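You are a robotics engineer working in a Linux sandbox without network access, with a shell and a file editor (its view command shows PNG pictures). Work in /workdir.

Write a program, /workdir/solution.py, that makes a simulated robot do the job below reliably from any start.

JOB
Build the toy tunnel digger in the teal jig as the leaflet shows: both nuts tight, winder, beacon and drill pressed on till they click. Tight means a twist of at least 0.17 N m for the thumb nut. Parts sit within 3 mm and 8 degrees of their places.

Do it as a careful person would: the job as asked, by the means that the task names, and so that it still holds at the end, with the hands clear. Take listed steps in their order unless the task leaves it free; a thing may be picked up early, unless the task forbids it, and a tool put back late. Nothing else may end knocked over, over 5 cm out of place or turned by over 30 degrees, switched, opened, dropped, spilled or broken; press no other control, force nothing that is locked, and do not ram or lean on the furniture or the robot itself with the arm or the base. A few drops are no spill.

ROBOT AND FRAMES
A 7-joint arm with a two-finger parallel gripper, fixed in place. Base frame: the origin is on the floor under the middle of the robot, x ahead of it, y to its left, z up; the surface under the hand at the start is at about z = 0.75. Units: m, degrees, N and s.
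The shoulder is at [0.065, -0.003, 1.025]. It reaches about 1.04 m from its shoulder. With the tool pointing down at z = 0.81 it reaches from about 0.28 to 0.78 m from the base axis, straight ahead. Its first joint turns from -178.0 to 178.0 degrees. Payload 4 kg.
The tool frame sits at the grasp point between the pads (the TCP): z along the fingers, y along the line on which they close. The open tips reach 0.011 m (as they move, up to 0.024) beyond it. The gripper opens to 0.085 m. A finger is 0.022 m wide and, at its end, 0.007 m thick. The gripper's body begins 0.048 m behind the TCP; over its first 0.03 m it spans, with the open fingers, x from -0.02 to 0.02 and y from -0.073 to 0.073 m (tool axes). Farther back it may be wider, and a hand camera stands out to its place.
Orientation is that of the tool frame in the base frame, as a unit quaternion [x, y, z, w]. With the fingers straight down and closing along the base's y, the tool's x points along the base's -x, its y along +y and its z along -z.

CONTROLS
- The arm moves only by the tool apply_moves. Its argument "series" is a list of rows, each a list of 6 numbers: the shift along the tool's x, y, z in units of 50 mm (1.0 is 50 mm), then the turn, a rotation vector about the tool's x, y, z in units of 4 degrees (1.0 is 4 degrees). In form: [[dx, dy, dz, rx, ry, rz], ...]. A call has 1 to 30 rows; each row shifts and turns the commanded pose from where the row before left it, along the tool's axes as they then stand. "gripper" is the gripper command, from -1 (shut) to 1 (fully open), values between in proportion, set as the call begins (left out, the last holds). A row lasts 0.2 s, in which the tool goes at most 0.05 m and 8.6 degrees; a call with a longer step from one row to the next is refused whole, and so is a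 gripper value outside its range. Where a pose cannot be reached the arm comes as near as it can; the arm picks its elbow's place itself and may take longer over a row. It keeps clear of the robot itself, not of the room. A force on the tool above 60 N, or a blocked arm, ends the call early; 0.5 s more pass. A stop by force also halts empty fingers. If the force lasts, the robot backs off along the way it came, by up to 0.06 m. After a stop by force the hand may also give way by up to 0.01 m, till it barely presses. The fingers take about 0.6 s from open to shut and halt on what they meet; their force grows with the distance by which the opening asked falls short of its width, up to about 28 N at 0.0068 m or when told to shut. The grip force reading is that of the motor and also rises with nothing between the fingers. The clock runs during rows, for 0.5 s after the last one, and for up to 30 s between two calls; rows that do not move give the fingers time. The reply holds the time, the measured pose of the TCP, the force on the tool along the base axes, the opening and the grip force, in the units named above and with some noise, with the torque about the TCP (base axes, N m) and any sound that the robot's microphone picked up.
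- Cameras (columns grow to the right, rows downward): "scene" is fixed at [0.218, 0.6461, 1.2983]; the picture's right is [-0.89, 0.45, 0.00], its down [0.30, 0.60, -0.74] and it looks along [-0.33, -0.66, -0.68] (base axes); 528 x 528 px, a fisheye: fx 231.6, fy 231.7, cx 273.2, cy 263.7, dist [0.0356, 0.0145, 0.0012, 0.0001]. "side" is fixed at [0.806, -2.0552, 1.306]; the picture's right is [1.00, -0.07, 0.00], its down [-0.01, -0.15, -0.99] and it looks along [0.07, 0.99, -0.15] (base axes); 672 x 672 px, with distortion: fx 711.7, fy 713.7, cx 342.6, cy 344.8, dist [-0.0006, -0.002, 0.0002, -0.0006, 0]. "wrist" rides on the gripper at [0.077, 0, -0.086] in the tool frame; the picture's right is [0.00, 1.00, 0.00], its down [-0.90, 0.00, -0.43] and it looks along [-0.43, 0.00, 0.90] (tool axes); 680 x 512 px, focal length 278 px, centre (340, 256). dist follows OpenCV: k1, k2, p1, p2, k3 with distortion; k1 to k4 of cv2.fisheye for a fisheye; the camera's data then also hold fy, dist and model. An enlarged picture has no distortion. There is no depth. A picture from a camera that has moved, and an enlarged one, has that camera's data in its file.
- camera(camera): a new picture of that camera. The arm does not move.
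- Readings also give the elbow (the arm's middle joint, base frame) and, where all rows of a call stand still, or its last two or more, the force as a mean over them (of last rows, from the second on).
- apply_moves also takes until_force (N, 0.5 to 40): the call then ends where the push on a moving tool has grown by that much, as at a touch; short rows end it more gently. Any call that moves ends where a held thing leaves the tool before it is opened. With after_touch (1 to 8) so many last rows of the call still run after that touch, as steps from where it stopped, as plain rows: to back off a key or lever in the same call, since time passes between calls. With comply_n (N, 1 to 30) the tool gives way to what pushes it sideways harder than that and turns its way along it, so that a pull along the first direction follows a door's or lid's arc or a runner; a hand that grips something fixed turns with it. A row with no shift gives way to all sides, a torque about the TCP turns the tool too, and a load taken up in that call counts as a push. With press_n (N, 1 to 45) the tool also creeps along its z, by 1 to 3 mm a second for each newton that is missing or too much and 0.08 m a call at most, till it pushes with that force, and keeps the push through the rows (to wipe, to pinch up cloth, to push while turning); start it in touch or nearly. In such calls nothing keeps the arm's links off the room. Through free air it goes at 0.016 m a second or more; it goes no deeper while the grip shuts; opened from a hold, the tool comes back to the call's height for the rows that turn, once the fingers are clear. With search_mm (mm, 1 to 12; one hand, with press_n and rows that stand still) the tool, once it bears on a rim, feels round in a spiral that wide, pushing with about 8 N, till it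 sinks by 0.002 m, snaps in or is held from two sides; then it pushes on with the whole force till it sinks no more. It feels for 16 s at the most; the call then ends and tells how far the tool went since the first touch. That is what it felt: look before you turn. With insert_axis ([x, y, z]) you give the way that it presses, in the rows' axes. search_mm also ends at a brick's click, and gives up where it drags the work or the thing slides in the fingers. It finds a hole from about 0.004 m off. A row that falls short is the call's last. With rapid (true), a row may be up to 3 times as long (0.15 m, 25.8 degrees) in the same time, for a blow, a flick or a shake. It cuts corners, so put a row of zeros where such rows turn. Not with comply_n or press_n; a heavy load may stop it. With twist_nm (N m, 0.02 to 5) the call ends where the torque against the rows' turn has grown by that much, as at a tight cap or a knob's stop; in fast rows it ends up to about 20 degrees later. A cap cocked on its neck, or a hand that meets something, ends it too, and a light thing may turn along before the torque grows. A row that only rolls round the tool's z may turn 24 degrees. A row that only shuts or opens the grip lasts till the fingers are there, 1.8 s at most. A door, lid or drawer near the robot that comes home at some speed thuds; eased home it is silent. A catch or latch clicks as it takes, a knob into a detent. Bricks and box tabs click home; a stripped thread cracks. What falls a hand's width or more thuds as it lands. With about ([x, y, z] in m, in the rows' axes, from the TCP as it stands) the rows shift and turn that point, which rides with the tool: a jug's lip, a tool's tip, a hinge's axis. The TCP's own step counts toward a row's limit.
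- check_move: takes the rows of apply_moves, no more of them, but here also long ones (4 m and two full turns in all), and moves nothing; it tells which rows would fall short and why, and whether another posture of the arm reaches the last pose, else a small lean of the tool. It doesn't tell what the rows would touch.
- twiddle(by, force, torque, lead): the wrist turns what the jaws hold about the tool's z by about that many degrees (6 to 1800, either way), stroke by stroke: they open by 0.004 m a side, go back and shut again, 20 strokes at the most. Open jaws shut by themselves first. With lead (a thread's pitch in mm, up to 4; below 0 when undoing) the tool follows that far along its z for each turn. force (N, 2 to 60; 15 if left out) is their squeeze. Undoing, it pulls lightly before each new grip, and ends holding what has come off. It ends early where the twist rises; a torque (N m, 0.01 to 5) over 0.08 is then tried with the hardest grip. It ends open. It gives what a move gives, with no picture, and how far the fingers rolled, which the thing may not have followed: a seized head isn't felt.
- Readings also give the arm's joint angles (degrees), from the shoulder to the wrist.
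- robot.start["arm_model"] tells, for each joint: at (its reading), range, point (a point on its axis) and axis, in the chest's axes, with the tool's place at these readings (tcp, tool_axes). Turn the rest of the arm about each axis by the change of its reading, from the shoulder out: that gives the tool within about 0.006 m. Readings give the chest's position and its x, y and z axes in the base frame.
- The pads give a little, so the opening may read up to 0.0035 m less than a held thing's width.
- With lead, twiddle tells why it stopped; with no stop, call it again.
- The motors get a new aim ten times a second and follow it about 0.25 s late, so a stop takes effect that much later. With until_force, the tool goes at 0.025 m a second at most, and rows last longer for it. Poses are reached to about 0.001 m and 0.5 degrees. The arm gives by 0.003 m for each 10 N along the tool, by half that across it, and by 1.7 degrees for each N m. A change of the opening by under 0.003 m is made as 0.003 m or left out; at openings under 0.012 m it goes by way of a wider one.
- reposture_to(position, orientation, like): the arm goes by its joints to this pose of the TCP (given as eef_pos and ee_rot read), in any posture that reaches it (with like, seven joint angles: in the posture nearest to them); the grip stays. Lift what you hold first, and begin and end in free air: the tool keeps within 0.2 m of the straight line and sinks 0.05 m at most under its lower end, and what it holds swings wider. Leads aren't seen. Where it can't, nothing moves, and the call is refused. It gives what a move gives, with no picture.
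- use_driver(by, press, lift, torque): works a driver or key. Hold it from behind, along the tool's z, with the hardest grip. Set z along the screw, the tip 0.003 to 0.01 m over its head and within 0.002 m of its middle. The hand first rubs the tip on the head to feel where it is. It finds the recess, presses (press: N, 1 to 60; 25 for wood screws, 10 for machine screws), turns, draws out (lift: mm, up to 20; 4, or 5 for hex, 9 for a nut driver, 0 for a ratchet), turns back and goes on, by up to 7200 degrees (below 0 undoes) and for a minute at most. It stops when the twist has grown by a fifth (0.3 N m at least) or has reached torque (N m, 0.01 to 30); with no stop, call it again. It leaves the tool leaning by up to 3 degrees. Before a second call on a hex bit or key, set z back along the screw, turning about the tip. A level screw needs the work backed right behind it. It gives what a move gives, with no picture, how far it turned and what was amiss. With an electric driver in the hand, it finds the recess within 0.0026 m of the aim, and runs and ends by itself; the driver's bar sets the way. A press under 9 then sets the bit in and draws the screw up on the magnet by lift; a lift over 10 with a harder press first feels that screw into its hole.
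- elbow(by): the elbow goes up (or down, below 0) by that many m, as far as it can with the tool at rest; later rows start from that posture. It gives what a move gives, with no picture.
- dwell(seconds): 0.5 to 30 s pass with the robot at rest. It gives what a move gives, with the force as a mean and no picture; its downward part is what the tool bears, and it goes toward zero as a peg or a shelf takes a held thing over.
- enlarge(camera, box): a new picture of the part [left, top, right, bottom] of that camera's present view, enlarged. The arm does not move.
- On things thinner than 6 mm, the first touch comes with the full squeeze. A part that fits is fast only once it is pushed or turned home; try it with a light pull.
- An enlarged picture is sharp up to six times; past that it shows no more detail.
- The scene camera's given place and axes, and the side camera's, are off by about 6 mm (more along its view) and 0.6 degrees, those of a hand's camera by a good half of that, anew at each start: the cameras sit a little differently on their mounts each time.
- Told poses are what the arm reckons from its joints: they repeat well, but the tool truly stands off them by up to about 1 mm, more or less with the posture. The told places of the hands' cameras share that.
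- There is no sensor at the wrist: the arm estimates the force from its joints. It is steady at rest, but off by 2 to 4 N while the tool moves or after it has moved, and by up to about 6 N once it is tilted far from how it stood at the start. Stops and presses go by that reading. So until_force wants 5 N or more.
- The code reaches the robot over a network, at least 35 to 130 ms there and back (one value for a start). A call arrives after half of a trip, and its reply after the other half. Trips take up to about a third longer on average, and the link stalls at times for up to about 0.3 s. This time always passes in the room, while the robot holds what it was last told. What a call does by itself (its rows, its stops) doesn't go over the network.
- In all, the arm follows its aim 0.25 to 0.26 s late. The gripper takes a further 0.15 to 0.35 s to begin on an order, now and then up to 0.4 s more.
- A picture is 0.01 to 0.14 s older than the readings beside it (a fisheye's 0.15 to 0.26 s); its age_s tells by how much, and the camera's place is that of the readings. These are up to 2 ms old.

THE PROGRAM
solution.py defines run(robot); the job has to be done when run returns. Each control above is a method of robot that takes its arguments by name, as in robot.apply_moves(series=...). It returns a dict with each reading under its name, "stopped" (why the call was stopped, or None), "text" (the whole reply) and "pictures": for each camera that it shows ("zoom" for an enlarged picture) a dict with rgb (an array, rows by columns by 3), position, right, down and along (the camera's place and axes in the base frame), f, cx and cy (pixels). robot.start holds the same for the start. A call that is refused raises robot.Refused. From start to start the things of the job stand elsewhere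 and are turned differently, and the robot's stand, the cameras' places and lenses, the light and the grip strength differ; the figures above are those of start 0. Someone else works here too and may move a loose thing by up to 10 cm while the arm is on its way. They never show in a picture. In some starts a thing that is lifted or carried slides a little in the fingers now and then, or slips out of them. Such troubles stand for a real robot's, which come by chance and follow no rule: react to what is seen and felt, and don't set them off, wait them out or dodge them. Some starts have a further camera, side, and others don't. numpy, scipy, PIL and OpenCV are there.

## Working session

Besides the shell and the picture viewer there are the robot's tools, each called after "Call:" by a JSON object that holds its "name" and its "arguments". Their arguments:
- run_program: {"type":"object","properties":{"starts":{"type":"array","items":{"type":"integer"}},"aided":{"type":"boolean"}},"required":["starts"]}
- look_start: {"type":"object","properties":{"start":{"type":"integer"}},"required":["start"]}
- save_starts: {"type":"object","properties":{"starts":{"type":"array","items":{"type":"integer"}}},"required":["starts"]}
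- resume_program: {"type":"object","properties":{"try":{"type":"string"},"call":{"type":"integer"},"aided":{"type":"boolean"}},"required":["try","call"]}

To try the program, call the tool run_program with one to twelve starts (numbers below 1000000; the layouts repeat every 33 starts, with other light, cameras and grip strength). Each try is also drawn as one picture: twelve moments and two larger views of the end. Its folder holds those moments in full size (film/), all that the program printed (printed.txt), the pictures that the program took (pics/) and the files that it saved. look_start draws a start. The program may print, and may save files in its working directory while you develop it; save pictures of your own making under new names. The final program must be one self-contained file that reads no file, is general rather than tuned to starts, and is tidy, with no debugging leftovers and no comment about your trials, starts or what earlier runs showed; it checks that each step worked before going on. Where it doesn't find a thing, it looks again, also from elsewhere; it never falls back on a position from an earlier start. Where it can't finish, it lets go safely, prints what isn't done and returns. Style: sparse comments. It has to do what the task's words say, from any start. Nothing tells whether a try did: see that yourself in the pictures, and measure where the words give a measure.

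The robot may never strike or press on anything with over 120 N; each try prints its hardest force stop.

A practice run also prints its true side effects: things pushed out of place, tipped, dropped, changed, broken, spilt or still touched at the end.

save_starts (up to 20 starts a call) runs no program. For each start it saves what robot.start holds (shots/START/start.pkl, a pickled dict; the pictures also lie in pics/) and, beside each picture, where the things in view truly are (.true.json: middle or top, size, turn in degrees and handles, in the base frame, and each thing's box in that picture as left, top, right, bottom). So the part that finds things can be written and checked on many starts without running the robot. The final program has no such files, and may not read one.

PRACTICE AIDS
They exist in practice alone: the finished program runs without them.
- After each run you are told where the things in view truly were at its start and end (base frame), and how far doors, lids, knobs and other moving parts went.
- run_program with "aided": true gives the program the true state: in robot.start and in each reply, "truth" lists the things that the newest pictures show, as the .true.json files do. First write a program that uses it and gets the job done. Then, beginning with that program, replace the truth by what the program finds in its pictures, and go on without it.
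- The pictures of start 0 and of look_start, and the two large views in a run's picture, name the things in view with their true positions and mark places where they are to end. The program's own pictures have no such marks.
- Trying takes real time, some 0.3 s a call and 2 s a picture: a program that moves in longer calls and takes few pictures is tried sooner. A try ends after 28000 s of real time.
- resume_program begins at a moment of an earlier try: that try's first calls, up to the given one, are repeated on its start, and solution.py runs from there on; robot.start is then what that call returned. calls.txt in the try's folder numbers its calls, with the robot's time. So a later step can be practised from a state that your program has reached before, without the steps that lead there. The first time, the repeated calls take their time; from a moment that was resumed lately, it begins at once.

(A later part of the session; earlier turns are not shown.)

```bash
cd /workdir/dev; cat s6_plan.py s7_bench.py
```

```text
# ---------------------------------------------------------------- planning

HOVER = 0.05
ROOMY = 0.008
Stance = collections.namedtuple('Stance', 'cost turn opening')
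Plan = collections.namedtuple('Plan', 'cost grip pick place target')
NO_PLAN = Plan(np.inf, None, None, None, None)


class Site:
    """A pose of a part and the best way for the hand to hold it there with each grip; exit is the way out of a fitting."""

    def __init__(self, kind, T, obstacles, bench, exit=None):
        self.kind, self.pose, self.bench, self.exit = kind, T, bench, exit
        self.obstacles = nearby(obstacles, T[:3, 3], 0.45)
        self.tools = T @ kind.alike @ np.array([g.tool for g in kind.grips])[:, None]
        self.strains = strain(self.tools)
        if exit is not None:
            self.strains[np.linalg.norm(wrist_of(self.tools) + exit - SHOULDER, axis=-1) > FULL_REACH + 0.008] += 6
        self.stance = functools.cache(self.find_stance)

    def crowding(self, T, width, opening):
        back = -HOVER * T[:3, 2] if self.exit is None else self.exit
        shut, wide = hand_shape(width), hand_shape(opening)
        if clearance(shut, T, [self.bench], 1.5 * MM) < 1.5 * MM or clearance(wide, T, [(self.kind.shape, self.pose)], MM) < MM:
            return np.inf
        least = clearance(shut, T, self.obstacles, ROOMY)
        for share in (0, 0.3, 0.65, 1):
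            least = clearance(wide, shifted(T, share * back), self.obstacles, least)
            if least < 0.1 * MM:
                return np.inf
        return 3 * (1 - least / ROOMY) ** 2 + 5 * ramp(least, 1.1 * MM, 0)

    def find_stance(self, i):
        width, best = self.kind.grips[i].width, Stance(np.inf, None, None)
        for k in np.argsort(self.strains[i]):
            for spare, extra in ((14 * MM, 0), (6.5 * MM, 0.6)) if self.exit is None else ((6 * MM, 0),):
                cost, opening = self.strains[i, k] + extra, min(width + spare, 0.085)
                if cost < best.cost - 0.1:
                    cost += self.crowding(self.tools[i, k], width, opening)
                    if cost < best.cost:
                        best = Stance(cost, self.kind.alike[k], opening)
        return best

    def has_grip(self, most):
        return any(self.stance(i).cost < most for i in np.argsort(self.strains.min(1)))


def first_move(sites):
    """The first move in the cheapest chain that takes a part from the first site to the last, by way of any of the others."""
    grips, goal = sites[0].kind.grips, len(sites) - 1
    own = np.array([g.cost + 2 for g in grips])
    costs = np.array([site.strains.min(1) for site in sites])
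    fitting = np.zeros_like(costs)
    if sites[goal].exit is not None:
        fitting[goal] = [g.fitting for g in grips]
    while True:
        to_go = np.r_[np.full(goal, np.inf), 0]
        for _ in range(4):
            onward = costs + fitting + to_go[:, None]
            totals = costs + own + onward.min(0)
            to_go = np.r_[totals.min(1)[:goal], 0]
        if to_go[0] == np.inf:
            return NO_PLAN
        chain = [(0, totals[0].argmin())]
        while len(chain) < 8 and (site := onward[:, chain[-1][1]].argmin()) != goal:
            chain += [(site, chain[-1][1]), (site, totals[site].argmin())]
        chain.append((goal, chain[-1][1]))
        # Costs start as hopes; a site is searched for clashes only once the best chain runs through it.
        for site, grip in [chain[0], *chain[:0:-1]]:
            if costs[site, grip] != sites[site].stance(grip).cost:
                costs[site, grip] = sites[site].stance(grip).cost
                break
        else:
            target, grip = sites[chain[1][0]], chain[1][1]
            return Plan(to_go[0], grips[grip], sites[0].stance(grip), target.stance(grip), target)


def free_spots(kind, stand, area, obstacles, near, period):
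    """Poses in which a part could rest on the bench, apart from other things and handy for the arm."""
    (frame, lo, hi), cell, found = area, 0.004, []
    size = np.int32((hi - lo) / cell)
    free = np.pad(np.ones(size[::-1] - 4, np.uint8), 2)
    for shape, T in obstacles:
        for solid in shape.solids:
            cv2.fillConvexPoly(free, cv2.convexHull(np.int32((apply(inv(frame) @ T, solid.pts)[:, :2] - lo) / cell)), 0)
    room = cv2.distanceTransform(free, cv2.DIST_L2, 5) * cell
    cells = np.mgrid[:size[0]:3, :size[1]:3].reshape(2, -1).T
    pts = apply(frame, np.c_[lo + (cells + 0.5) * cell, np.zeros(len(cells))])
    handy = 2 * np.abs(np.linalg.norm((pts - SHOULDER)[:, :2], axis=1) - 0.52) + 0.5 * np.linalg.norm(pts - near, axis=1)
    centred = shifted(stand, -apply(stand, kind.shape.middle) * [1, 1, 0])
    for yaw in np.arange(0, period or 1, 30):
        outline = np.unique(np.rint(apply(flat(0, 0, 0, yaw) @ centred, kind.shape.probes)[:, :2] / cell).astype(int), axis=0)
        at = (cells[:, None] + outline).clip(0, size - 1)
        least = room[at[..., 1], at[..., 0]].min(1)
        costs = np.where(least > 0.014, handy + ramp(least, 0.045, 0.01), np.inf)
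        for _ in range(3):
            if np.isfinite(costs.min()):
                found.append(flat(*pts[costs.argmin()], yaw_of(frame) + yaw) @ centred)
                costs[np.linalg.norm(pts - found[-1][:3, 3], axis=1) < 0.08] = np.inf
    return found


def route(start, target, load, obstacles, aside, step):
    """A path that stays as low as the obstacles allow; load holds (shape, pose in the tool frame) pairs."""
    def lift(T, margin):
        for height in np.arange(0, 0.32, 0.012):
            up = within_reach(shifted(T, height * EZ))
            if all(clearance(shape, up @ at, obstacles, margin) >= margin for shape, at in load):
                return height
        return np.inf

    best, least = None, np.inf
    for (margin, cost), corners in itertools.product(((0.016, 0), (0.006, 0.2)), ([start, target], [start, *aside, target])):
        if cost + sum(gap(*pair)[0] for pair in zip(corners, corners[1:])) < least - 0.15:
            ways = (swing(corners, step, 8, upright) for upright in (0, 0.4, 0.8))
            path = next((way for way in ways if passable([within_reach(T) for T in way[1:-1]] or [target])), None)
            if path is None:
                continue
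            lifts = np.array([0, *[lift(T, margin) for T in path], 0])
            lifts = np.max([lifts[:-2], lifts[1:-1], lifts[2:]], 0)
            if np.isfinite(lifts).all():
                path = [start, *[within_reach(shifted(T, h * EZ)) for T, h in zip(path, lifts)], target]
                cost += sum(gap(*pair)[0] for pair in zip(path, path[1:]))
                if cost < least:
                    best, least = path, cost
    return best and [T for a, b in zip(best, best[1:]) if max(gap(a, b)) > 1e-4 for T in line(a, b, 1.1 * step, 8.4)]


# ---------------------------------------------------------------- seeing and handling things on the bench

class Trouble(Exception):
    """A step went wrong in a way that another try may mend."""


class Blocked(Trouble):
    """The hand can't get at a part."""

    def __init__(self, thing):
        super().__init__(f'no grip on the {thing.name}')
        self.thing = thing


class Lost(Exception):
    """The job can't go on."""


class Workplace:
    def __init__(self, robot):
        self.arm, self.kinds = Arm(robot), make_kinds()
        self.things, self.walls, self.fitted = [], [], {}
        self.jig = self.area = self.held = self.held_width = self.grip = self.opening = None
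        self.bench = block((-1.5, 1.5), (-1.5, 1.5), (-0.05, 0)), flat(0, 0, BENCH)
        self.clutter = block((-1.5, 1.5), (-1.5, 1.5), (0, 0.07)), flat(0, 0, BENCH)

    def known(self, *without):
        return bodies(t for t in self.things if t not in without)

    def loose(self):
        return [t for t in self.things if t.kind and t not in self.fitted]

    def site(self, thing, T, exit=None):
        return Site(thing.kind, T, self.known(thing) + self.walls, self.bench, exit)

    def travel(self, target):
        arm = self.arm
        load = [(hand_shape(arm.width), np.eye(4))] + ([(self.held.shape, inv(self.grip))] if self.held else [])
        obstacles = [(bulk(shape), T) for shape, T in self.known(self.held)] + self.walls + [self.bench if self.held else self.clutter]
        frame = self.jig.pose if self.jig else np.eye(4)
        for _ in range(3):
            aside = [shifted(T, -frame[:3, 1] * max(apply(inv(frame), T[:3, 3])[1] + 0.07, 0)) for T in (arm.aim, target)]
            path = route(arm.aim, target, load, obstacles, aside, 0.025 if self.held else 0.04)
            if path is None:
                raise Trouble('no free way')
            if arm.glide(path):
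                return
            log('glide stopped', arm.reply['stopped'], gap(arm.tool, target), arm.reply['joint angles'], arm.sounds)  #D
            if self.held:
                self.mind_hold()
            if arm.reply['stopped'] and 'left the tool' not in arm.reply['stopped']:
                break
            arm.raise_elbow(8)
        raise Trouble('the arm was stopped on its way')

    def gaze(self, point, distance, lean=10, spin=0, side=0):
        """Points the camera at a place; tells whether the arm could."""
        obstacles = self.known() + self.walls + [self.bench]
        for more in (0, 8, -8, 16, -16, 25, -25, 35):
            T = self.arm.facing(point, distance, lean + more, spin, side)
            if np.isfinite(strain(T)) and clearance(hand_shape(self.arm.width), T, obstacles) >= 0.02:
                with contextlib.suppress(Trouble):
                    self.travel(T)
                    return True
        return False

    def patch(self, u, v, height=0.0):
        return self.arm.photo(apply(self.jig.pose, box(u, v, (0, height))), 0.005)

    def find_jig(self):
        arm, shape = self.arm, jig_shape()
        ahead = azimuth(arm.tool[:3, 3])
        for distance, side in itertools.product((0.5, 0.38), (0, -22, 22, -40, 40)):
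            point = SHOULDER * [1, 1, 0] + rot(EZ, ahead + side) @ [0.6, 0, BENCH]
            if not self.gaze(point, distance, 14, 0, side):
                continue
            view = arm.photo()
            pixels = view.smooth(2.0).reshape(-1, 3)
            white = np.median(pixels[pixels.min(1) > np.percentile(pixels.min(1), 75)], 0)
            arm.white = 255 * white / white.max()
            area = flat(*point), np.full(2, -0.5), np.full(2, 0.5)
            starts = [flat(*p[:2], BENCH, azimuth(p) - 90 + a) for p in likely_spots([view], shape, area, 0.025, [], 3)
                      for a in range(-60, 61, 5)]
            for _, T in best_of([view], shape, starts, grid(0.03, 0.005), 0.005):
                T = fit([view], shape, T, (30, 30, 5, 0, 0, 10), reaches=(6, 4, 3, 2))
                log('jig', T[:3, 3], yaw_of(T), agreement([view], shape, T))  #D
                if agreement([view], shape, T)[0] > 0.25:
                    self.jig = Thing('jig', shape, T)
                    self.things += [self.jig, Thing('leaflet', leaflet_shape(), T @ flat(0, 0.085, 0))]
                    return
        raise Lost('the jig was not found')

    def sweep(self):
        """Enlarged pictures that cover the bench."""
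        views = []
        for u in (0.38, 0.03, -0.28):
            if self.gaze(apply(self.jig.pose, (u, 0.01, 0)), 0.5):
                views += [self.patch((u - 0.185, u + 0.185), (v - 0.1, v + 0.1)) for v in (-0.15, 0.02, 0.19)]
        return views

    def measure_up(self):
        """Calibrates the camera on the jig, then finds the leaflet, the bench's edges and the parts."""
        jig, leaflet = self.things
        views = self.sweep()
        if not views:
            raise Lost('the bench could not be looked over')
        stands = [seeing(views, jig.shape, jig.pose, 1)]
        for spin, aside, distance in ((90, 0, 0.27), (0, -0.13, 0.24), (0, 0.13, 0.24), (-90, 0, 0.27)):
            if self.gaze(apply(jig.pose, (aside, 0, 0.03)), distance, 0, spin):
                stands.append([self.patch((0, u), (-0.055, 0.055), 0.03) for u in (-0.115, 0.115)])
        for _ in range(2):
            frame = jig.pose = calibrate(self.arm, stands, jig.shape, jig.pose)
        log('mount', (self.arm.mount - TOLD_MOUNT)[:3, 3] / MM, rotvec(self.arm.mount[:3, :3] @ TOLD_MOUNT[:3, :3].T), [round(agreement(v, jig.shape, frame)[0], 2) for v in stands], 'jig', frame[:3, 3], yaw_of(frame))  #D

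        starts = [frame @ flat(0, 0.09, 0, a) for a in range(-8, 9, 2)]
        shifts = grid(0.1, 0.005, (frame[:3, 0], 0.4 * frame[:3, 1]))
        score, T = best_of(views, leaflet.shape, starts, shifts, 0.004, bodies([jig]))[0]
        leaflet.pose = fit(views, leaflet.shape, T, (20, 20, 1, 0, 0, 4), bodies([jig]), reaches=(6, 4, 3, 2, 1.5))
        left, front, back = [bench_edge(views, frame, outward, span, self.known())
                             for outward, span in ((-EX, (-0.25, 0.15)), (-EY, (-0.3, 0.4)), (EY, (-0.55, 0.35)))]
        log('leaflet', score, (inv(frame) @ leaflet.pose)[:3, 3], yaw_of(inv(frame) @ leaflet.pose), 'edges', left, front, back)  #D
        self.area = frame, np.array([-left, -front]), np.array([0.7, back])
        self.walls = [(block((-left - 0.5, -left - 0.1), (-1, 1), (0, 1)), frame),
                      (block((-1, 1), (back + 0.03, back + 0.5), (0, 1)), frame)]

        self.take_stock(views)

    def take_stock(self, views):
        doubtful = []
        for name, kind in self.kinds.items():
            found = discover(views, kind, kind.stands[0], self.area, self.known())
            for _ in range(kind.count):
                found = [f for f in found if clearance(kind.shape, f[1], self.known()) > -2.5 * MM]
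                log('found', name, [round(f[0], 2) for f in found[:2]], found and (inv(self.jig.pose) @ found[0][1])[:2, 3])  #D
                score, T = found[0] if found else (0, self.jig.pose)
                thing = Thing(name, kind.shape, T, kind)
                (self.things if score > 0.2 else doubtful).append(thing)
        for thing in doubtful:
            self.things.append(thing)
            self.search(thing)
        shaft = next(t for t in self.things if t.name == 'shaft')
        self.things.append(Thing('rest', rest_shape(), flat(*shaft.pose[:2, 3], BENCH, yaw_of(shaft.pose))))

    def inspect(self, thing):
        """Measures a standing part from close by; tells whether it is there."""
        shape, others = thing.shape, nearby(self.known(thing), thing.pose[:3, 3], 0.2)
        views = [self.arm.photo(apply(thing.pose, shape.corners), 0.015)]
        period, fits = thing.kind.period_at(thing.pose), []
        for k, start in enumerate(turned(shape, thing.pose, np.arange(0, period or 1, 90))):
            T = settle(views, shape, start, 8 * MM, min(np.degrees(5 * MM / shape.radius), period / 2), others)
            score, count = agreement(views, shape, T, others)
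            fits.append((score * (0.93 if k else 1), count, T))
        score, count, T = max(fits, key=lambda f: f[0])
        log('inspect', thing.name, [round(f[0], 2) for f in fits], count, 'moved', (T - thing.pose)[:3, 3] / MM, gap(T, thing.pose)[1])  #D
        shot(views[0], [(shape, T)], others, 'inspect ' + thing.name)  #D
        if score < 0.3 or count < 20:
            return False
        thing.pose = T
        return True

    def study(self, thing, point, spread):
        """Works out from close pictures how a part lies round a point; tells whether it is there."""
        kind, shape, views, known = thing.kind, thing.shape, [], self.known()
        half = spread + min(shape.radius, 0.08)
        for lean, side in ((0, 0), (10, 28), (10, -28), (35, 0)):
            if len(views) < 3 and self.gaze(point, 0.19 + half, lean, 0, side):
                views.append(self.arm.photo(point + grid(half, half, (EX, EY, 0.5 * EZ))))
        starts = [shifted(stand, np.r_[(point - apply(stand, shape.middle))[:2], BENCH]) for stand in kind.stands]
        found = [f for T in starts for f in pinpoint(views, shape, kind.period_at(T), [T], spread, known)]
        others = nearby(known, point, half)
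        for score, T in sorted(found, key=lambda f: -f[0])[:5]:
            if score < 0.55:
                found += [(0.88 * s, S) for s, S in polish(views, shape, T, 2 * MM, 12, others, self.bench, (1, 0.5, 0.25))]
        if views and others and all(score < 0.55 for score, _ in found):
            found += [(0.88 * score, T) for score, T in rummage(views, kind, point, spread, known, self.bench)]
        score, T = max(found, key=lambda f: f[0], default=(0, None))
        log('study', thing.name, len(views), spread, sorted([round(f[0], 2) for f in found])[::-1][:12], T is not None and (angle(T[:3, 2], EZ), apply(inv(self.jig.pose) @ T, shape.middle)))  #D
        [shot(v, [(shape, T)] if score else [], nearby(known, point, 0.1), 'study ' + thing.name, k) for k, v in enumerate(views)]  #D
        if score > 0.3:
            thing.pose = T
        return score > 0.3

    def leads(self, thing):
        """Places (point, spread) where a missing part may be: round its last place, on the toy, then all over the bench."""
        kind, centre = thing.kind, np.r_[apply(thing.pose, thing.shape.middle)[:2], BENCH]
        area = self.area[0], self.area[1] - [0.08, 0], self.area[2]

        def shown(views, most):
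            found = sorted([f for stand in kind.stands for f in discover(views, kind, stand, area, self.known())], key=lambda f: -f[0])
            log('search', thing.name, len(views), [(round(f[0], 2), (f[1][:3, 3] - centre) / MM) for f in found[:3]])  #D
            return [(apply(T, kind.shape.middle), max(0.012, 0.4 * kind.shape.radius))
                    for score, T in found[:most] if score > max(0.07, 0.45 * found[0][0])]
        for spin in (0, 70):
            if self.gaze(centre, 0.36, 0, spin):
                corners = apply(flat(*centre, yaw_of(self.arm.tool)), box((-0.11, 0.11), (-0.14, 0.14), (0, 0)))
                yield from shown([self.arm.photo(corners)], 4)
            if nearby(self.known(), centre + 0.02 * EZ, 0.07):
                yield centre + 0.035 * EZ, 0.07
        yield from shown(self.sweep(), 8)
        for u in (-0.07, 0.07):
            yield apply(self.jig.pose, (u, 0, 0.05)), 0.07

    def search(self, thing):
        tried = []
        self.things.remove(thing)
        try:
            for point, spread in self.leads(thing):
                if not any(np.linalg.norm(point - p) < 0.012 and spread <= s for p, s in tried):
                    tried.append((point, spread))
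                    if self.study(thing, point, spread):
                        return
        finally:
            self.things.append(thing)
        raise Lost(f'the {thing.name} was not found')

    def spots(self, thing, obstacles=()):
        """Sites on free parts of the bench for a part: upright, lying as it does now, or halfway back from upside down."""
        kind, T, obstacles = thing.kind, thing.pose, [*self.known(thing), *obstacles]
        leans = [angle(kind.alike[:, :3, :3] @ S[2, :3], T[2, :3]).min() for S in kind.stands]
        stands = [S for S, lean in zip(kind.stands[1:], leans[1:]) if lean < (95 if leans[0] > 110 else 50)]
        stands += kind.stands[:thing.name != 'shaft']
        return [self.site(thing, spot) for S in stands for spot in free_spots(kind, S, self.area, obstacles, T[:3, 3], kind.period_at(S))]

    def plan(self, thing, goal):
        """A way to take a part to the goal site, or else to a place on the bench from which it can be taken further."""
        source = self.site(thing, thing.pose)
        plan = first_move([source, goal])
        if plan.cost > 6:
            plan = first_move([source, *self.spots(thing), goal])
        if not plan.grip:
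            raise Blocked(thing)
        return plan

    def pick(self, thing, goal):
        """Takes a part off the bench; returns the plan by which it is held."""
        arm = self.arm
        for _ in range(5):
            plan = self.plan(thing, goal)
            grip = plan.pick.turn @ plan.grip.tool
            log('plan', thing.name, plan.cost, plan.grip.cost, plan.pick.cost, plan.place.cost, plan.target is goal, 'tilt', angle((thing.pose @ grip)[:3, 2], -EZ), 'roll', posture(thing.pose @ grip).roll)  #D
            before = thing.pose
            self.travel(within_reach(before @ grip @ flat(0, 0, -HOVER)))
            arm.open_to(plan.pick.opening)
            if not self.inspect(thing):
                self.search(thing)
            elif np.all(np.less(gap(before @ grip, thing.pose @ grip), (4 * MM, 5))):
                break
        else:
            raise Trouble(f'the {thing.name} would not keep still')
        T = thing.pose @ grip
        arm.steer(T @ flat(0, 0, -0.02), T, 0.004)
        if gap(T, arm.tool)[0] < 3 * MM and self.seize(thing, plan.grip.width):
            offset = apply(inv(T), arm.tool[:3, 3]) * [1, 0, 1]
            self.grip, self.opening = plan.place.turn @ plan.grip.tool @ pose(offset), plan.place.opening
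            arm.run(line(arm.aim, within_reach(shifted(arm.aim, 0.02 * EZ)), 0.007))
            self.mind_hold()
            return plan
        log('not gripped', gap(T, arm.tool), arm.width)  #D
        thing.kind.grips = [g._replace(cost=g.cost + 1.5) if g is plan.grip else g for g in thing.kind.grips]
        arm.open_to(plan.pick.opening)
        arm.run(line(arm.aim, within_reach(T @ flat(0, 0, -HOVER)), 0.02))
        raise Trouble(f'the {thing.name} was not gripped')

    def seize(self, thing, width):
        self.arm.open_to(0)
        self.arm.emptied = False
        if max(width - 4 * MM, 0.6 * width) < self.arm.width < width + 3 * MM:
            self.held, self.held_width = thing, self.arm.width
        return self.held is not None

    def holding(self):
        return self.held is not None and self.arm.width > 0.5 * self.held_width and not self.arm.emptied

    def mind_hold(self):
        if not self.holding():
            raise Trouble(f'the {self.held.name} slipped out')

    def check_hold(self, view):
        """Measures how the held part sits in the fingers: as it was gripped, sunk and swung by its weight, slid or twisted.
        Tells whether it could be made out."""
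        arm, shape, tool = self.arm, self.held.shape, self.arm.tool
        self.mind_hold()
        expected, closing, centre = tool @ inv(self.grip), tool[:3, 1], tool[:3, 3]
        others, down = nearby(self.known(self.held), centre, 0.15), unit(closing * closing[2] - EZ)
        axes, ray = np.c_[np.cross(closing, down), closing, down], unit(centre - view.cam[:3, 3])
        swung = [nudge(expected, np.r_[0, 0, 0, np.radians(a) * closing], centre) for a in np.arange(-30, 31, 2.0)]
        sunk = best_of([view], shape, swung, grid(0.008, 0.001, [down]) + 0.007 * down, 0.6 * MM, others)[0][1]
        slid = best_of([view], shape, [shifted(T, z * down) for T in swung for z in (0, 0.006)],
                       grid(0.01, 0.001, (axes[:, 0], 0.2 * closing)), 0.6 * MM, others)[0][1]
        found = []
        for start, slack, odds in ((expected, (0.7, 0.5, 0.05, 1, 1, 1), 1), (sunk, (0.1, 0.5, 3, 1.5, 4, 1.5), 0.88),
                                   (slid, (3, 0.5, 3, 1.5, 4, 1.5), 0.78)):
            T = fit([view], shape, start, slack, others, axes, about=centre)
            # One picture tells little about depth, so a small error of it must not count against a pose.
            score = max(agreement([view], shape, shifted(T, s * MM * ray), others)[0] for s in np.linspace(-2.4, 2.4, 5))
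            aside, _, lower = (apply(T @ inv(expected), centre) - centre) @ axes
            odds = min(odds, 0.6 if lower < -1.2 * MM else 0.78 if abs(aside) > 1.6 * MM else 1)
            found.append((score * odds / (1 + (gap(T, expected)[1] / 45) ** 2), T))
        if all(score < 0.3 for score, _ in found):
            turns = itertools.product(range(-21, 22, 3), range(-60, 61, 6), (-8, -4, 0, 4, 8))
            poses = [nudge(expected, np.r_[0, 0, 0, axes @ np.radians(a)], centre) for a in turns]
            shifts = grid(0.012, 0.0015, (axes[:, 0], down)) + 0.006 * down
            for _, T in best_of([view], shape, poses, shifts, 1.3 * MM, keep=6, most=100):
                T = fit([view], shape, T, (3, 2, 3, 4, 4, 4), others, axes, about=centre)
                found.append((0.7 * agreement([view], shape, T, others)[0], T))
        score, T = max(found, key=lambda f: f[0])
        log('hold', *sum([[s, (inv(tool) @ X @ self.grip)[:3, 3] / MM, round(rotvec((inv(tool) @ X @ self.grip)[:3, :3])[1], 1), '|'] for s, X in found[:3]], []), 'w', arm.width / MM, 'SLID' * (T is not found[0][1]), *([score, rotvec((inv(tool) @ T @ self.grip)[:3, :3])] if len(found) > 3 else []))  #D
        len(found) > 3 and shot(view, [(shape, T)], others, 'twisted', 't')  #D
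        if score > 0.12:
            self.grip, self.held.pose = inv(T) @ tool, T
        return score > 0.2

    def let_go(self, exit):
        arm = self.arm
        self.held.pose, self.held = arm.tool @ inv(self.grip), None
        arm.run([arm.tool], rest=1)
        arm.open_to(self.opening)
        arm.run(line(arm.aim, within_reach(shifted(arm.aim, exit)), 0.012), rest=1)

    def set_down(self, T):
        arm, thing = self.arm, self.held
        self.travel(within_reach(shifted(T @ self.grip, 0.025 * EZ)))
        before = self.grip
        self.check_hold(arm.photo(apply(arm.tool @ inv(self.grip), thing.shape.corners), 0.015))
        obstacles = self.known(thing) + self.walls + [self.bench]
        if not (workable(T @ self.grip) and clearance(hand_shape(self.opening), T @ self.grip, obstacles) > 0):
            T = T @ before @ inv(self.grip)
            T = shifted(T, (BENCH - apply(T, thing.shape.corners)[:, 2].min()) * EZ)
        arm.feel(shifted(T @ self.grip, 0.008 * EZ), 0.005) and arm.feel(shifted(T @ self.grip, -2 * MM * EZ))
        self.let_go(0.04 * EZ)
        thing.pose = T

    def bring(self, thing, goal):
        """Takes hold of a part so that it can go to the goal site, setting it down for a new grip where need be."""
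        for _ in range(5):
            plan = self.pick(thing, goal)
            if plan.target is goal:
                return
            self.set_down(plan.target.pose)
        raise Trouble(f'no good grip on the {thing.name}')

    def resting_place(self):
        """Where the held part can be put on the bench: in one of its stands if the hand can do that, else as it hangs."""
        thing, tool = self.held, self.arm.tool
        thing.pose = tool @ inv(self.grip)
        hanging = thing.kind.resting(turn_onto(thing.pose[2, :3], EZ))
        obstacles = self.known(thing) + self.walls + [self.bench]
        for places in ([site.pose @ S for site in self.spots(thing) for S in thing.kind.alike],
                       free_spots(thing.kind, hanging, self.area, self.known(thing), tool[:3, 3], period=360)):
            for T in sorted(places, key=lambda T: strain(T @ self.grip) + 2 * gap(T, tool)[0]):
                if np.isfinite(strain(T @ self.grip)) and clearance(hand_shape(self.opening), T @ self.grip, obstacles) > 0.5 * MM:
                    return T
        raise Lost(f'there is no room to put the {thing.name} down')

    def catch(self):
        """After a slip the fingers may have shut on a thinner end of the part; then it counts as held by that."""
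        arm = self.arm
        arm.open_to(0)
        if arm.width > 2 * MM:
            T, tips = arm.tool @ inv(self.grip), apply(arm.tool, finger_reach(arm.width) * EZ)
            sunk = max(self.held.shape.bounds(T)[1][2] - tips[2] - 8 * MM, 0)
            self.grip, self.held_width, arm.emptied = inv(shifted(T, -sunk * EZ)) @ arm.tool, arm.width, False
            log('CAUGHT', arm.width, sunk)  #D

    def recover(self):
        """Empties the hand: a held part goes back onto the bench, a lost one is looked for."""
        thing, arm = self.held, self.arm
        if thing and not self.holding():
            self.catch()
        if self.holding():
            self.set_down(self.resting_place())
        elif thing:
            log('DROPPED', thing.name, apply(inv(self.jig.pose), arm.tool[:3, 3]), arm.sounds)  #D
            self.held, thing.pose = None, arm.tool @ inv(self.grip)
            thing.pose = flat(*thing.pose[:2, 3], BENCH) @ thing.kind.stands[0]
            self.search(thing)
            for other in self.loose():
                if other is not thing and clearance(thing.shape, thing.pose, bodies([other])) < 2 * MM:
                    log('TOUCHED', other.name)  #D
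                    if self.gaze(other.pose[:3, 3], 0.25, 0) and not self.inspect(other):
                        self.search(other)
```

```bash
cd /workdir/dev; cat s8_job.py tail.py extra.py t4.py t36.py
```

```text
# ---------------------------------------------------------------- the job

class Step:
    """Heights in mm along the way in. entry: the part is clear of the toy; snug: its close fit begins;
    caught: it can no longer miss its place; stop: it first comes to rest."""

    def __init__(self, name, support, at, heights, yaw=0.0):
        self.name, self.support, self.place = name, support, flat(*np.array(at) * MM, yaw)
        self.entry, self.snug, self.caught, self.stop = np.array(heights) * MM


STEPS = [Step('chassis', 'jig', (0, 0, 28.1), (12, 12, 4, 0)),
         Step('axle', 'chassis', (-66, 0, 13.5), (45, 19, 6.5, 0)),
         Step('axle', 'chassis', (66, 0, 13.5), (45, 19, 6.5, 0)),
         Step('motor', 'chassis', (-40, 0, 3), (27, 8, 2.7, 0)),
         Step('red gear', 'chassis', (0, 0, 19.6), (50, 50, 8, 0)),
         Step('blue gear', 'chassis', (33, 0, 19.6), (17, 17, 5.7, 0), yaw=180 / 14),
         Step('shaft', 'chassis', (86, 0, 38), (11, 11, 3.7, 0)),
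         Step('shell', 'chassis', (0, 0, 30), (40, 27, 8, 0)),
         Step('nut', 'shell', (0, 0, 25.4), (23, 14, 10.5, 6.2)),
         Step('nut', 'shell', (-82, 0, 25.4), (23, 14, 10.5, 6.2)),
         Step('winder', 'shell', (-40, 0, 26), (19, 13, 7, 1.6)),
         Step('seat', 'shell', (56, 0, 25.4), (6, 6, 2.2, 0)),
         Step('cab', 'shell', (56, 0, 25.4), (31, 6, 2.2, 0)),
         Step('beacon', 'cab', (0, 0, 42), (7, 7, 3.5, 1.3)),
         Step('pipe', 'shell', (19, 18.5, 25.4), (15, 15, 8, 0)),
         Step('pipe', 'shell', (19, -18.5, 25.4), (15, 15, 8, 0)),
         Step('drill', 'shaft', (19, 0, 0), (26, 20, 9, 3))]
THREAD_LEAD = 1 * MM
PRESSED = ('winder', 'beacon', 'drill')
PEGS = {'nut': stud_shape, 'winder': spindle_shape}
# Parts that a knock could unseat, each with the part that hides it or stands on it later.
UNSECURED = {**dict.fromkeys(('axle', 'motor', 'red gear', 'blue gear', 'shaft'), 'shell'), 'seat': 'cab', 'cab': 'beacon', 'pipe': None}


class Builder(Workplace):
    def __init__(self, robot):
        super().__init__(robot)
        self.peg_offsets, self.nut_heights = {}, {}

    def remaining(self):
        return [step for step in STEPS if step not in self.fitted.values()]

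    def named(self, name):
        return next(t for t in [self.jig, *self.fitted] if t.name == name)

    def home(self, step):
        return self.named(step.support).pose @ step.place @ self.peg_offsets.get(step, np.eye(4))

    def way_out(self, step):
        return self.home(step)[:3, 0] if step.name == 'drill' else EZ

    def short(self, step):
        """How far the held part still is from home, along its way in."""
        return (self.arm.tool @ inv(self.grip) - self.home(step))[:3, 3] @ self.way_out(step)

    def fetch(self, step):
        thing = min([t for t in self.loose() if t.name == step.name], key=lambda t: gap(t.pose, self.home(step))[0])
        self.bring(thing, self.site(thing, self.home(step), (step.entry + 0.015) * self.way_out(step)))

    def finished_toy(self):
        places, toy = {'jig': self.jig.pose}, []
        for step in STEPS:
            places[step.name] = places[step.support] @ step.place
            toy.append((self.kinds[step.name].shape, places[step.name]))
        return toy

    def hemmed_in(self):
        """A loose part that the growing toy would put out of reach."""
        toy, fixed = self.finished_toy(), bodies(t for t in self.things if not t.kind)
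        turn = {t: max(k for k, step in enumerate(STEPS) if step.name == t.name) for t in self.loose()}
        for thing, last in turn.items():
            later = bodies(t for t in turn if t is not thing and turn[t] >= last)
            if not Site(thing.kind, thing.pose, fixed + toy[:last] + later, self.bench).has_grip(3):
                if self.site(thing, thing.pose).has_grip(3):
                    return thing

    def put_aside(self, thing, obstacles=()):
        source = self.site(thing, thing.pose)
        goals = self.spots(thing, [*self.finished_toy(), *obstacles])
        if goals:
            goal = min(goals, key=lambda site: first_move([source, site]).cost)
            self.bring(thing, goal)
            self.set_down(goal.pose)

    def make_room(self):
        while thing := self.hemmed_in():
            log('HEMMED', thing.name)  #D
            before = thing.pose
            self.put_aside(thing)
            if thing.pose is before:
                return

    def unblock(self, thing):
        """Looks again at a part that the hand can't get at, and moves a loose neighbour that is in the way."""
        self.search(thing)
        for other in sorted(self.loose(), key=lambda t: gap(t.pose, thing.pose)[0])[:6]:
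            if Site(thing.kind, thing.pose, self.known(thing, other) + self.walls, self.bench).has_grip(4):
                if other is not thing:
                    log('UNBLOCK', other.name)  #D
                    self.put_aside(other, [(block((-0.06, 0.06), (-0.06, 0.06), (0, 0.05)), flat(*thing.pose[:3, 3]))])
                return

    def close_up(self, shape, *poses):
        """A picture of a part on or over the toy. It also tells where the toy now stands, for that has play in the jig."""
        view = self.arm.photo(np.vstack([apply(T, shape.corners) for T in poses]), max(0.015, 0.045 - shape.radius))
        body = next(t for name in ('shell', 'chassis', 'jig') for t in [self.jig, *self.fitted] if t.name == name)
        others, middle = nearby(self.known(body), poses[0][:3, 3], 0.2), poses[0][:3, 3]
        fits = [fit([view], body.shape, body.pose, (1.2, 1.2, 0, 0, 0, 0.7), others, about=middle),
                settle([view], body.shape, body.pose, 6 * MM, 3, others, middle)]
        (near, count), (far, _) = [agreement([view], body.shape, T, others) for T in fits]
        move = fits[far > 1.12 * near] @ inv(body.pose)
        log('toy', body.name, near, far, count, (apply(move, middle) - middle) @ body.pose[:3, :3] / MM, yaw_of(move))  #D
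        if max(near, far) < 0.25 or count < 60:
            return view, False
        for thing in self.fitted or [self.jig]:
            thing.pose = move @ thing.pose
        return view, True

    def find_peg(self, step, view):
        """Measures a peg that comes up through the shell, where it has play."""
        peg, place = PEGS[step.name](), self.named('shell').pose @ step.place
        others = bodies(t for t in self.things if t is self.held or t.name in ('shell', 'nut'))
        T = settle([view], peg, place, 2.4 * MM, 0, others)
        score, count = agreement([view], peg, T, others)
        log('peg', score, count, (inv(place) @ T)[:3, 3] / MM)  #D
        shot(view, [(peg, T), (self.held.shape, self.held.pose)], others[:0], 'over ' + step.name)  #D
        if score > 0.2 and count > 20 and gap(place, T)[0] < 2.8 * MM:
            self.peg_offsets[step] = inv(place) @ T
            return True
        return False

    def find_support(self, step, view):
        support, middle = self.named(step.support), self.home(step)[:3, 3]
        others = nearby(self.known(support), middle, 0.2)
        T = fit([view], support.shape, support.pose, (0.8, 0.8, 0, 0, 0, 0.3), others, about=middle, reaches=(1.5, 1, 0.6, 0.4))
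        score, count = agreement([view], support.shape, T, others)
        log('support', support.name, score, count, apply(inv(self.home(step)), (T @ step.place)[:3, 3]) / MM, yaw_of(inv(support.pose) @ T), 'tilt', angle(self.arm.tool[:3, 2], -EZ), 'posture', np.round(posture(self.arm.tool), 2))  #D
        shot(view, [(support.shape, T), (self.held.shape, self.held.pose)], [o for o in others if o[0] is not self.held.shape], 'over ' + step.name)  #D
        if score > 0.15:
            support.pose = T
        return score > 0.15

    def take_aim(self, step):
        """Over the part's place, measures the part in the fingers and what it goes onto."""
        arm, thing = self.arm, self.held

        def hover():
            return shifted(self.home(step), (step.entry + 0.015) * self.way_out(step)) @ self.grip
        for aside in (0, 0.05):
            self.travel(within_reach(shifted(hover(), -aside * self.jig.pose[:3, 1])))
            thing.pose = arm.tool @ inv(self.grip)
            view, located = self.close_up(thing.shape, self.home(step), thing.pose)
            if not self.check_hold(view):
                raise Trouble(f'the {thing.name} lies askew in the fingers')
            if not (workable(self.home(step) @ self.grip)
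                    and clearance(hand_shape(arm.width), self.home(step) @ self.grip, self.known(thing)) > -0.7 * MM):
                raise Trouble(f'the {thing.name} has slid too far in the fingers')
            if located and (self.find_peg if step.name in PEGS else self.find_support)(step, view):
                break
        if np.any(np.greater(gap(arm.aim, within_reach(hover())), (0.008, 3))):
            self.travel(within_reach(hover()))

    def lower(self, step):
        """Brings the held part to rest in its place; tells whether it got there."""
        arm, home, out = self.arm, self.home(step), self.way_out(step)
        via, ledge, end = [shifted(home, height * out) @ self.grip for height in (step.snug + 2 * MM, 9 * MM, -2.5 * MM)]

        def held_up(height):
            return height < self.short(step) < step.snug + 3 * MM and self.holding()
        where = lambda: apply(inv(home), (arm.tool @ inv(self.grip))[:3, 3]) / MM  #D
        if step.name != 'shaft':
            arm.steer(via, end)
        elif arm.steer(via, ledge):
            # If its collar came down on a bearing, the shaft would swing in the fingers unfelt.
            arm.sway(end, 1.6 * MM * home[:3, 0], 7)
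        log('insert', where(), 'force', arm.force @ home[:3, :3], arm.sounds)  #D
        for force in (7, 9):
            if held_up(step.stop + 2.2 * MM):
                arm.feel(end, 0.0015, force)
                log('  pushed', where(), 'force', arm.force @ home[:3, :3], arm.sounds)  #D
        # Feeling round on the cab would drag it off its seat.
        if held_up(step.caught) and step.support != 'cab':
            arm.grope(-out)
            log('  groped', where(), 'force', arm.force @ home[:3, :3], arm.sounds)  #D
        for radius in (1.5 * MM, 2.5 * MM):
            if step.name == 'shell' and held_up(1.5 * MM):
                arm.wiggle(radius)
                log('  wiggled', where(), 'force', arm.force @ home[:3, :3], arm.sounds, extra(arm.reply)[:150])  #D
        self.mind_hold()
        return self.short(step) < (2 * MM if step.name == 'shell' else step.caught)

    def insert(self, step):
        """Puts the held part in, and presses it till it clicks where it has to; tells whether that worked."""
        arm, out = self.arm, self.way_out(step)
        where = lambda: self.short(step) / MM  #D
        arm.sounds = []
        if not self.lower(step):
            return False
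        if step.name == 'nut' and self.short(step) < 2.5 * MM:
            self.withdraw(step)
            self.grip = pose((0, 0, 14 * MM), rot(EX, 180)) @ self.grip
            raise Trouble('the nut is upside down: its thread does not catch')
        if step.name in PRESSED:
            for force in (10, 16, 22, 28):
                if not self.clicked():
                    arm.feel(shifted(arm.aim, -0.022 * out), 0.0015, force)
                    log('press', force, where(), arm.sounds)  #D
            return self.clicked()
        return True

    def withdraw(self, step):
        self.arm.feel(shifted(self.arm.aim, (step.entry + 0.012 - self.short(step)) * self.way_out(step)), 0.005, 20)
        self.arm.trim()

    def clicked(self):
        return any('snap' in sound or 'click' in sound for sound in self.arm.sounds)

    def stroke(self, centre):
        """The tool's first pose and its turn for strokes on a nut: half turns, with the fingers opening across the toy where
        they clear the pegs; at the end of the arm's reach shorter ones, leaning outward."""
        first = max([pose(centre, self.jig.pose[:3, :3] @ rot(EZ, a) @ DOWN) for a in (0, 180)], key=lambda T: posture(T).roll)
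        span = 180
        for lean, shorter in ((5, 110), (9, 90)):
            if posture(shifted(first, 0.015 * EZ)).reach > FULL_REACH:
                first, span = pose(centre, rot(EZ, azimuth(centre) + shorter / 2) @ rot(EY, -lean) @ rot(EZ, 180) @ DOWN), shorter
        return first, span

    def tighten(self, nut):
        """Screws a nut down stroke by stroke, till several strokes in a row end early at the twist asked for."""
        arm, step, height, stiff, first = self.arm, self.fitted[nut], self.nut_heights[nut], 0, None
        for count in range(60):
            if first is None:
                first, span = self.stroke(np.r_[nut.pose[:2, 3], self.home(step)[2, 3] + 9 * MM + finger_reach(0.0248)])
                down = EZ if span == 180 else -first[2, :3]
                arm.open_to(0.036)
                self.travel(within_reach(shifted(first, (height + 0.02) * EZ)))
            arm.trim()
            arm.run([shifted(first, (height + z) * EZ) for z in (0.006, 0.003, 0)])
            astride = arm.tool[2, 3] - first[2, 3] < height + 2 * MM
            if astride:
                arm.open_to(0)
            if not astride or arm.width < 0.02:
                log('MISSED NUT', count, arm.width)  #D
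                arm.open_to(0.036)
                arm.run([within_reach(shifted(arm.aim, 0.035 * EZ))], rest=2)
                self.locate(step, nut, height)
                first = None
                continue
            free = arm.spin(span, down, twist_nm=0.25)
            turned = wrap(yaw_of(first) - yaw_of(arm.aim) - 90) + 90
            self.nut_heights[nut] = height = max(height - turned / 360 * THREAD_LEAD, 0)
            free or log('stroke', count, span, turned, 'h', height / MM, 'at', apply(inv(first), arm.tool[:3, 3]) / MM, 'w', arm.width / MM, 'F', arm.force, arm.reply['torque'], arm.sounds, arm.reply['stopped'])  #D
            stiff = stiff + 1 if not free and turned < 45 else 0
            arm.open_to(0.036)
            if stiff >= (3 if height < MM else 6):
                arm.run([shifted(arm.aim, 0.009 * EZ), within_reach(shifted(arm.aim, 0.035 * EZ))], rest=2)
                self.locate(step, nut, height)
                return
            arm.run([shifted(arm.aim, 0.009 * EZ)])
            arm.spin(-turned, down)
        raise Lost('a nut does not get tight')

    def fasten(self):
        """Tightens the new nut, then an earlier one that stopped high, for the shell may have come down under it since."""
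        for nut in reversed(self.nut_heights):
            if self.nut_heights[nut] > MM:
                self.tighten(nut)

    def locate(self, step, thing, height=0.0):
        """Measures a part as standing in its place on the toy. Gives the picture, and how well that bears it out."""
        shape = thing.shape
        thing.pose = shifted(self.home(step), height * EZ)
        view, _ = self.close_up(shape, thing.pose)
        home, turn = shifted(self.home(step), height * EZ), min(thing.kind.period / 2, 8)
        others = nearby(self.known(thing), home[:3, 3], 0.2)
        fits = [fit([view], shape, home, (1.5, 1.5, 0.1, 0, 0, turn / 4), others), settle([view], shape, home, 3 * MM, turn, others)]
        (near, count), (far, _) = [agreement([view], shape, T, others) for T in fits]
        thing.pose = fits[far > 1.12 * near]
        log('placed', thing.name, near, far, count, apply(inv(home), thing.pose[:3, 3]) / MM, yaw_of(inv(home) @ thing.pose))  #D
        shot(view, [(thing.shape, thing.pose)], others, 'placed ' + thing.name)  #D
        return view, max(near, far) * (gap(home, thing.pose)[0] < 3.5 * MM)

    def confirm(self, step, thing, height=0.0):
        """Makes sure that a part has gone all the way into its place, looking from other sides where one picture leaves doubt."""
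        home, corners, seated, raised = shifted(self.home(step), height * EZ), thing.shape.corners, 0, []
        for side in (0, 20, -20):
            if len(raised) < 2 and (not side or self.gaze(home[:3, 3], 0.2, 5, 0, side)):
                view, score = self.locate(step, thing, height)
                rival, T = perched([view], thing.shape, thing.pose, nearby(self.known(thing), home[:3, 3], 0.2))
                log('  rival', rival / max(score, 0.01), (apply(T, corners) - apply(thing.pose, corners))[:, 2].max() / MM)  #D
                if rival > max(1.4 * score, 0.4) and (apply(T, corners) - apply(thing.pose, corners))[:, 2].max() > 2.5 * MM:
                    raised.append(T)
                elif score > 0.25:
                    seated += 1
                if seated > len(raised):
                    return
                log('NOT SEATED', side, seated, len(raised))  #D
        self.fitted.pop(thing, None)
        if len(raised) > seated:
            thing.pose = raised[-1]
            raise Trouble(f'the {thing.name} has not gone all the way in')
        self.search(thing)
        if min(np.abs(apply(home @ S, corners) - apply(thing.pose, corners)).max() for S in thing.kind.alike) > 4.5 * MM:
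            raise Trouble(f'the {thing.name} is not in its place')
        thing.pose = shifted(home, (apply(thing.pose, thing.shape.middle) - apply(home, thing.shape.middle)) * [1, 1, 0])

    def review(self, point, reach):
        """After a mishap at a point, looks at the parts on the toy that it may have unseated; those count as loose again."""
        for thing, step in list(self.fitted.items()):
            exposed = thing.name in UNSECURED and not any(t.name == UNSECURED[thing.name] for t in self.fitted)
            if exposed and np.linalg.norm((thing.pose[:3, 3] - point)[:2]) < reach and self.gaze(thing.pose[:3, 3], 0.2, 0):
                log('REVIEW', thing.name)  #D
                with contextlib.suppress(Trouble):
                    self.confirm(step, thing)
                    self.fitted[thing] = step

    def install(self):
        """Fits the first part that the toy lacks; returns its step."""
        step = self.remaining()[0]
        self.fetch(step)
        thing = self.held
        for _ in range(4):
            self.take_aim(step)
            if self.insert(step):
                break
            self.withdraw(step)
        else:
            raise Trouble(f'the {step.name} does not go in')
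        self.let_go(0.04 * EZ)
        if step.name in PRESSED:
            self.locate(step, thing)
        else:
            self.confirm(step, thing, step.stop)
        if step.name == 'nut':
            self.nut_heights[thing] = step.stop
        if step.name == 'shell':
            # The shell hides the chassis from now on, and stands on its studs.
            move = thing.pose @ inv(self.home(step))
            for inner in self.fitted:
                inner.pose = move @ inner.pose
        self.fitted[thing] = step
        return step

    def persist(self, action):
        """Tries an action till it works, putting right in between what went wrong."""
        reason, mishaps = None, []
        for _ in range(8):
            try:
                self.recover()
                while mishaps:
                    self.review(*mishaps.pop())
                if isinstance(reason, Blocked):
                    self.unblock(reason.thing)
                return action()
            except Trouble as trouble:
                log('TROUBLE', trouble)  #D
                reason = trouble
                if self.held:
                    mishaps.append((apply(self.arm.tool @ inv(self.grip), self.held.shape.middle), 0.04 + self.held.shape.radius))
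        raise Lost(reason)

    def build(self):
        self.arm.unwind()
        self.find_jig()
        self.measure_up()
        self.persist(self.make_room)
        for _ in range(2 * len(STEPS)):
            if self.remaining() and self.persist(self.install).name == 'nut':
                self.persist(self.fasten)

    def stand_clear(self):
        """Puts down whatever the hand still holds, and lifts the hand."""
        arm = self.arm
        with contextlib.suppress(Trouble, Lost, arm.robot.Refused):
            if self.holding():
                self.set_down(self.resting_place())
        if self.holding():
            arm.feel(shifted(arm.aim, (BENCH - arm.aim[2, 3]) * EZ), 0.005)
            self.let_go(0.04 * EZ)
        arm.feel(within_reach(shifted(arm.aim, max(BENCH + 0.25 - arm.aim[2, 3], 0.01) * EZ)), 0.005, 15)


def run(robot):
    builder = Builder(robot)
    try:
        builder.build()
    except (Lost, robot.Refused) as reason:
        print(f'Cannot go on: {reason}.')
    finally:
        builder.stand_clear()
    left = [step.name for step in builder.remaining()]
    high = any(height > 2 * MM for height in builder.nut_heights.values())
    print(f'Not fitted: {", ".join(left)}.' if left else 'All parts are fitted.', 'A nut is not fully down.' * high)


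# ================= development only
import pickle, time, os, traceback
np.set_printoptions(precision=2, suppress=True, linewidth=200)
CALLS = [0]; SHOTS = [0]; T0 = time.time()
def log(*a):
    f = lambda x: ('%.2f' % x if abs(x) > 0.9 or x == 0 else '%.3g' % x) if isinstance(x, (float, np.floating)) else '(' + ' '.join(map(f, x)) + ')' if isinstance(x, (tuple, list, np.ndarray)) else str(x)
    g = lambda x: np.round(x, 1 if np.abs(x).max() > 1 else 3) if isinstance(x, np.ndarray) and x.size else x
    with open('log.txt', 'a') as o: print(CALLS[0], *[f(g(x)) for x in a], file=o)
def shot(view, items, others, text, k=''):
    im = (255 * (view.rgb / 255) ** 0.7).astype('u1').copy()
    for i, (shape, T) in enumerate(items):
        for p in view.edges(shape, T, [o for j, o in enumerate(items) if j != i] + list(others), most=900)[1]:
            cv2.circle(im, tuple(np.round(p * 16).astype(int)), 14, (255, 0, 255), -1, cv2.LINE_AA, 4)
    im = im[::-1, ::-1].copy(); cv2.putText(im, f'{CALLS[0]} {text}', (4, 24), 0, 0.8, (255, 0, 0), 2)
    cv2.imwrite(f'v{CALLS[0]:04d}{k}.jpg', im[..., ::-1])
    w = WORLD[0]
    pickle.dump(dict(view=dict(tool=view.tool, f=view.f, centre=view.centre, width=view.width, rgb=view.rgb.astype('u1')), text=text, state=state_of(w)), open(f'v{CALLS[0]:04d}{k}.pkl', 'wb'))
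WORLD = [None]
def extra(r): return ' | '.join(r['text'].split('chest axes')[1].split('\n')[1:])
class Counted:
    def __init__(s, robot): s._r = robot; s.start = robot.start; s.Refused = robot.Refused
    def __getattr__(s, name):
        def call(**k):
            r = getattr(s._r, name)(**k); CALLS[0] += 1
            with open('replies.txt', 'a') as o: print(CALLS[0], name, {a: (len(b) if a == 'series' else b) for a, b in k.items()}, {a: b for a, b in r.items() if a not in ('pictures', 'truth', 'text', 'chest axes', 'chest position')}, repr(r.get('text')), file=o)
            return r
        return call
def state_of(w):
    return dict(mount=w.arm.mount, white=w.arm.white, aim=w.arm.aim, tool=w.arm.tool, area=w.area, things=[(t.name, t.pose) for t in w.things], fitted=[w.things.index(t) for t in w.fitted], steps=[STEPS.index(x) for x in w.fitted.values()], calls=CALLS[0],
                held=w.held and w.things.index(w.held), held_width=w.held_width, grip=w.grip, opening=w.opening, pic={k: v for k, v in w.arm.robot.start['pictures']['wrist'].items()} if False else None)
def restore(w, s):
    w.arm.mount, w.arm.white, w.arm.aim, w.area, CALLS[0] = s['mount'], s['white'], s['aim'], s['area'], s['calls']
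    fixed = dict(jig=jig_shape, leaflet=leaflet_shape, rest=rest_shape)
    w.things = [Thing(n, fixed[n](), T) if n in fixed else Thing(n, w.kinds[n].shape, T, w.kinds[n]) for n, T in s['things']]
    w.jig = w.things[0]; w.fitted = {w.things[i]: STEPS[k] for i, k in zip(s['fitted'], s.get('steps', range(17)))}
    w.held, w.grip, w.opening = s['held'] and w.things[s['held']], s['grip'], s['opening']
    frame, lo, hi = w.area
    w.walls = [(block((lo[0] - 0.5, lo[0] - 0.1), (-1, 1), (0, 1)), frame), (block((-1, 1), (hi[1] + 0.03, hi[1] + 0.5), (0, 1)), frame)]
def run(robot):
    w = WORLD[0] = Builder(Counted(robot))
    try:
        if RESUME:
            restore(w, pickle.load(open(RESUME, 'rb')))
            w.arm.robot.start = dict(w.arm.robot.start, pictures=dict(wrist=dict(rgb=np.zeros((512, 680, 3)), **pickle.load(open(os.path.dirname(RESUME) + '/cam.pkl', 'rb')))))
        else:
            w.arm.unwind(); log('unwound', w.arm.reply['joint angles']); w.find_jig(); w.measure_up()
        pickle.dump({k: w.arm.robot.start['pictures']['wrist'][k] for k in ('f', 'cx', 'cy')}, open('cam.pkl', 'wb'))
        globals().get('hook', lambda w: 0)(w)
        if not w.fitted:
            pickle.dump(state_of(w), open('state_.pkl', 'wb')); w.persist(w.make_room)
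        for _ in range(34):
            k = STEPS.index(w.remaining()[0]) if w.remaining() else 17
            if not os.path.exists(f'state{k}.pkl'): pickle.dump(state_of(w), open(f'state{k}.pkl', 'wb'))
            if k >= UNTIL: break
            log('=== step', k, STEPS[k].name, 'clock', w.arm.reply['clock'], 'real', time.time() - T0)
            if w.persist(w.install).name == 'nut': w.persist(w.fasten)
    except Exception:
        log(traceback.format_exc()); print(traceback.format_exc()[-120:])
    w.stand_clear()
    print('left', [s.name for s in w.remaining()])
import random
def hook(w):
    arm = w.arm; rnd = random.Random(int(w.things[3].pose[0, 3] * 1e6)); real = arm.glide; seen = set()
    w.fasten = lambda: None
    def glide(path):
        if w.held and len(path) > 2 and w.held not in seen:
            seen.add(w.held)
            if rnd.random() < 0.6:
                k = rnd.randrange(0, len(path) - 1)
                log('TEST DROP', w.held.name, k, len(path))
                if k: arm.run(path[:k])
                arm.run(path[k:k + 4], gripper=float(np.clip((arm.width + 0.008) / 0.0425 - 1, -1, 1)))
                arm.open_to(0); arm.emptied = True; arm.reply = dict(arm.reply, stopped='the held thing left the tool')
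                return False
        return real(path)
    arm.glide = glide
from dv import *
exec(open('tail.py').read().split('def run(')[0].replace("with open('log.txt', 'a') as o: print(CALLS[0], *[f(g(x)) for x in a], file=o)","print(*[f(g(x)) for x in a])"))
import dv
dv.log=log; dv.extra=extra; dv.shot=lambda *a:None
class R: start=dict(eef_pos=[.3,.3,1],ee_rot=[0,1,0,0],gripper_width=.05,wrist_force=[0,0,0])
def world(f):
    w=Builder(R()); s=pickle.load(open(f,'rb')); s=s.get('state',s); restore(w,s); w.arm.tool=s['tool']; return w
if __name__=='__main__':
    w=world('../runs/016_start8/state16.pkl'); d=[t for t in w.things if t.name=='drill'][0]
    goal=w.site(d,w.named('shaft').pose@STEPS[16].place,0.04*w.jig.pose[:3,0]); src=w.site(d,d.pose)
    for i,g in enumerate(d.kind.grips):
        print(i,src.strains[i],src.stance(i).cost,goal.strains[i],goal.stance(i).cost, clearance(hand_shape(g.width+.014),g.tool,[(d.shape,np.eye(4))]))
from t4 import *
for st in ('036_start48','036_start53','036_start60'):
  w=world(f'../runs/{st}/state0.pkl')
  for name in ('chassis','shell'):
    th=[t for t in w.things if t.name==name][0]; k=th.kind; old=th.pose
    print(name,len(k.grips),[round(clearance(hand_shape(g.width+.0065),g.tool,[(k.shape,np.eye(4))])/MM,1) for g in k.grips[-28::2]])
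    for S in k.stands[1:]:
      for yaw in (0,45,90,135,180,225,270,315):
        th.pose=flat(*old[:2,3],BENCH,yaw_of(old)+yaw)@shifted(S,-apply(S,k.shape.middle)*[1,1,0])
        goal=w.site(th,w.jig.pose@flat(0,0,0.0281),0.03*EZ)
        t0=time.time()
        try: p=w.plan(th,goal); print('  ',yaw,round(p.cost,1),round(angle(p.target.pose[:3,2],EZ)),round(time.time()-t0,1),end='')
        except Blocked: print('  ',yaw,'blocked',end='')
      print()
    th.pose=old
```

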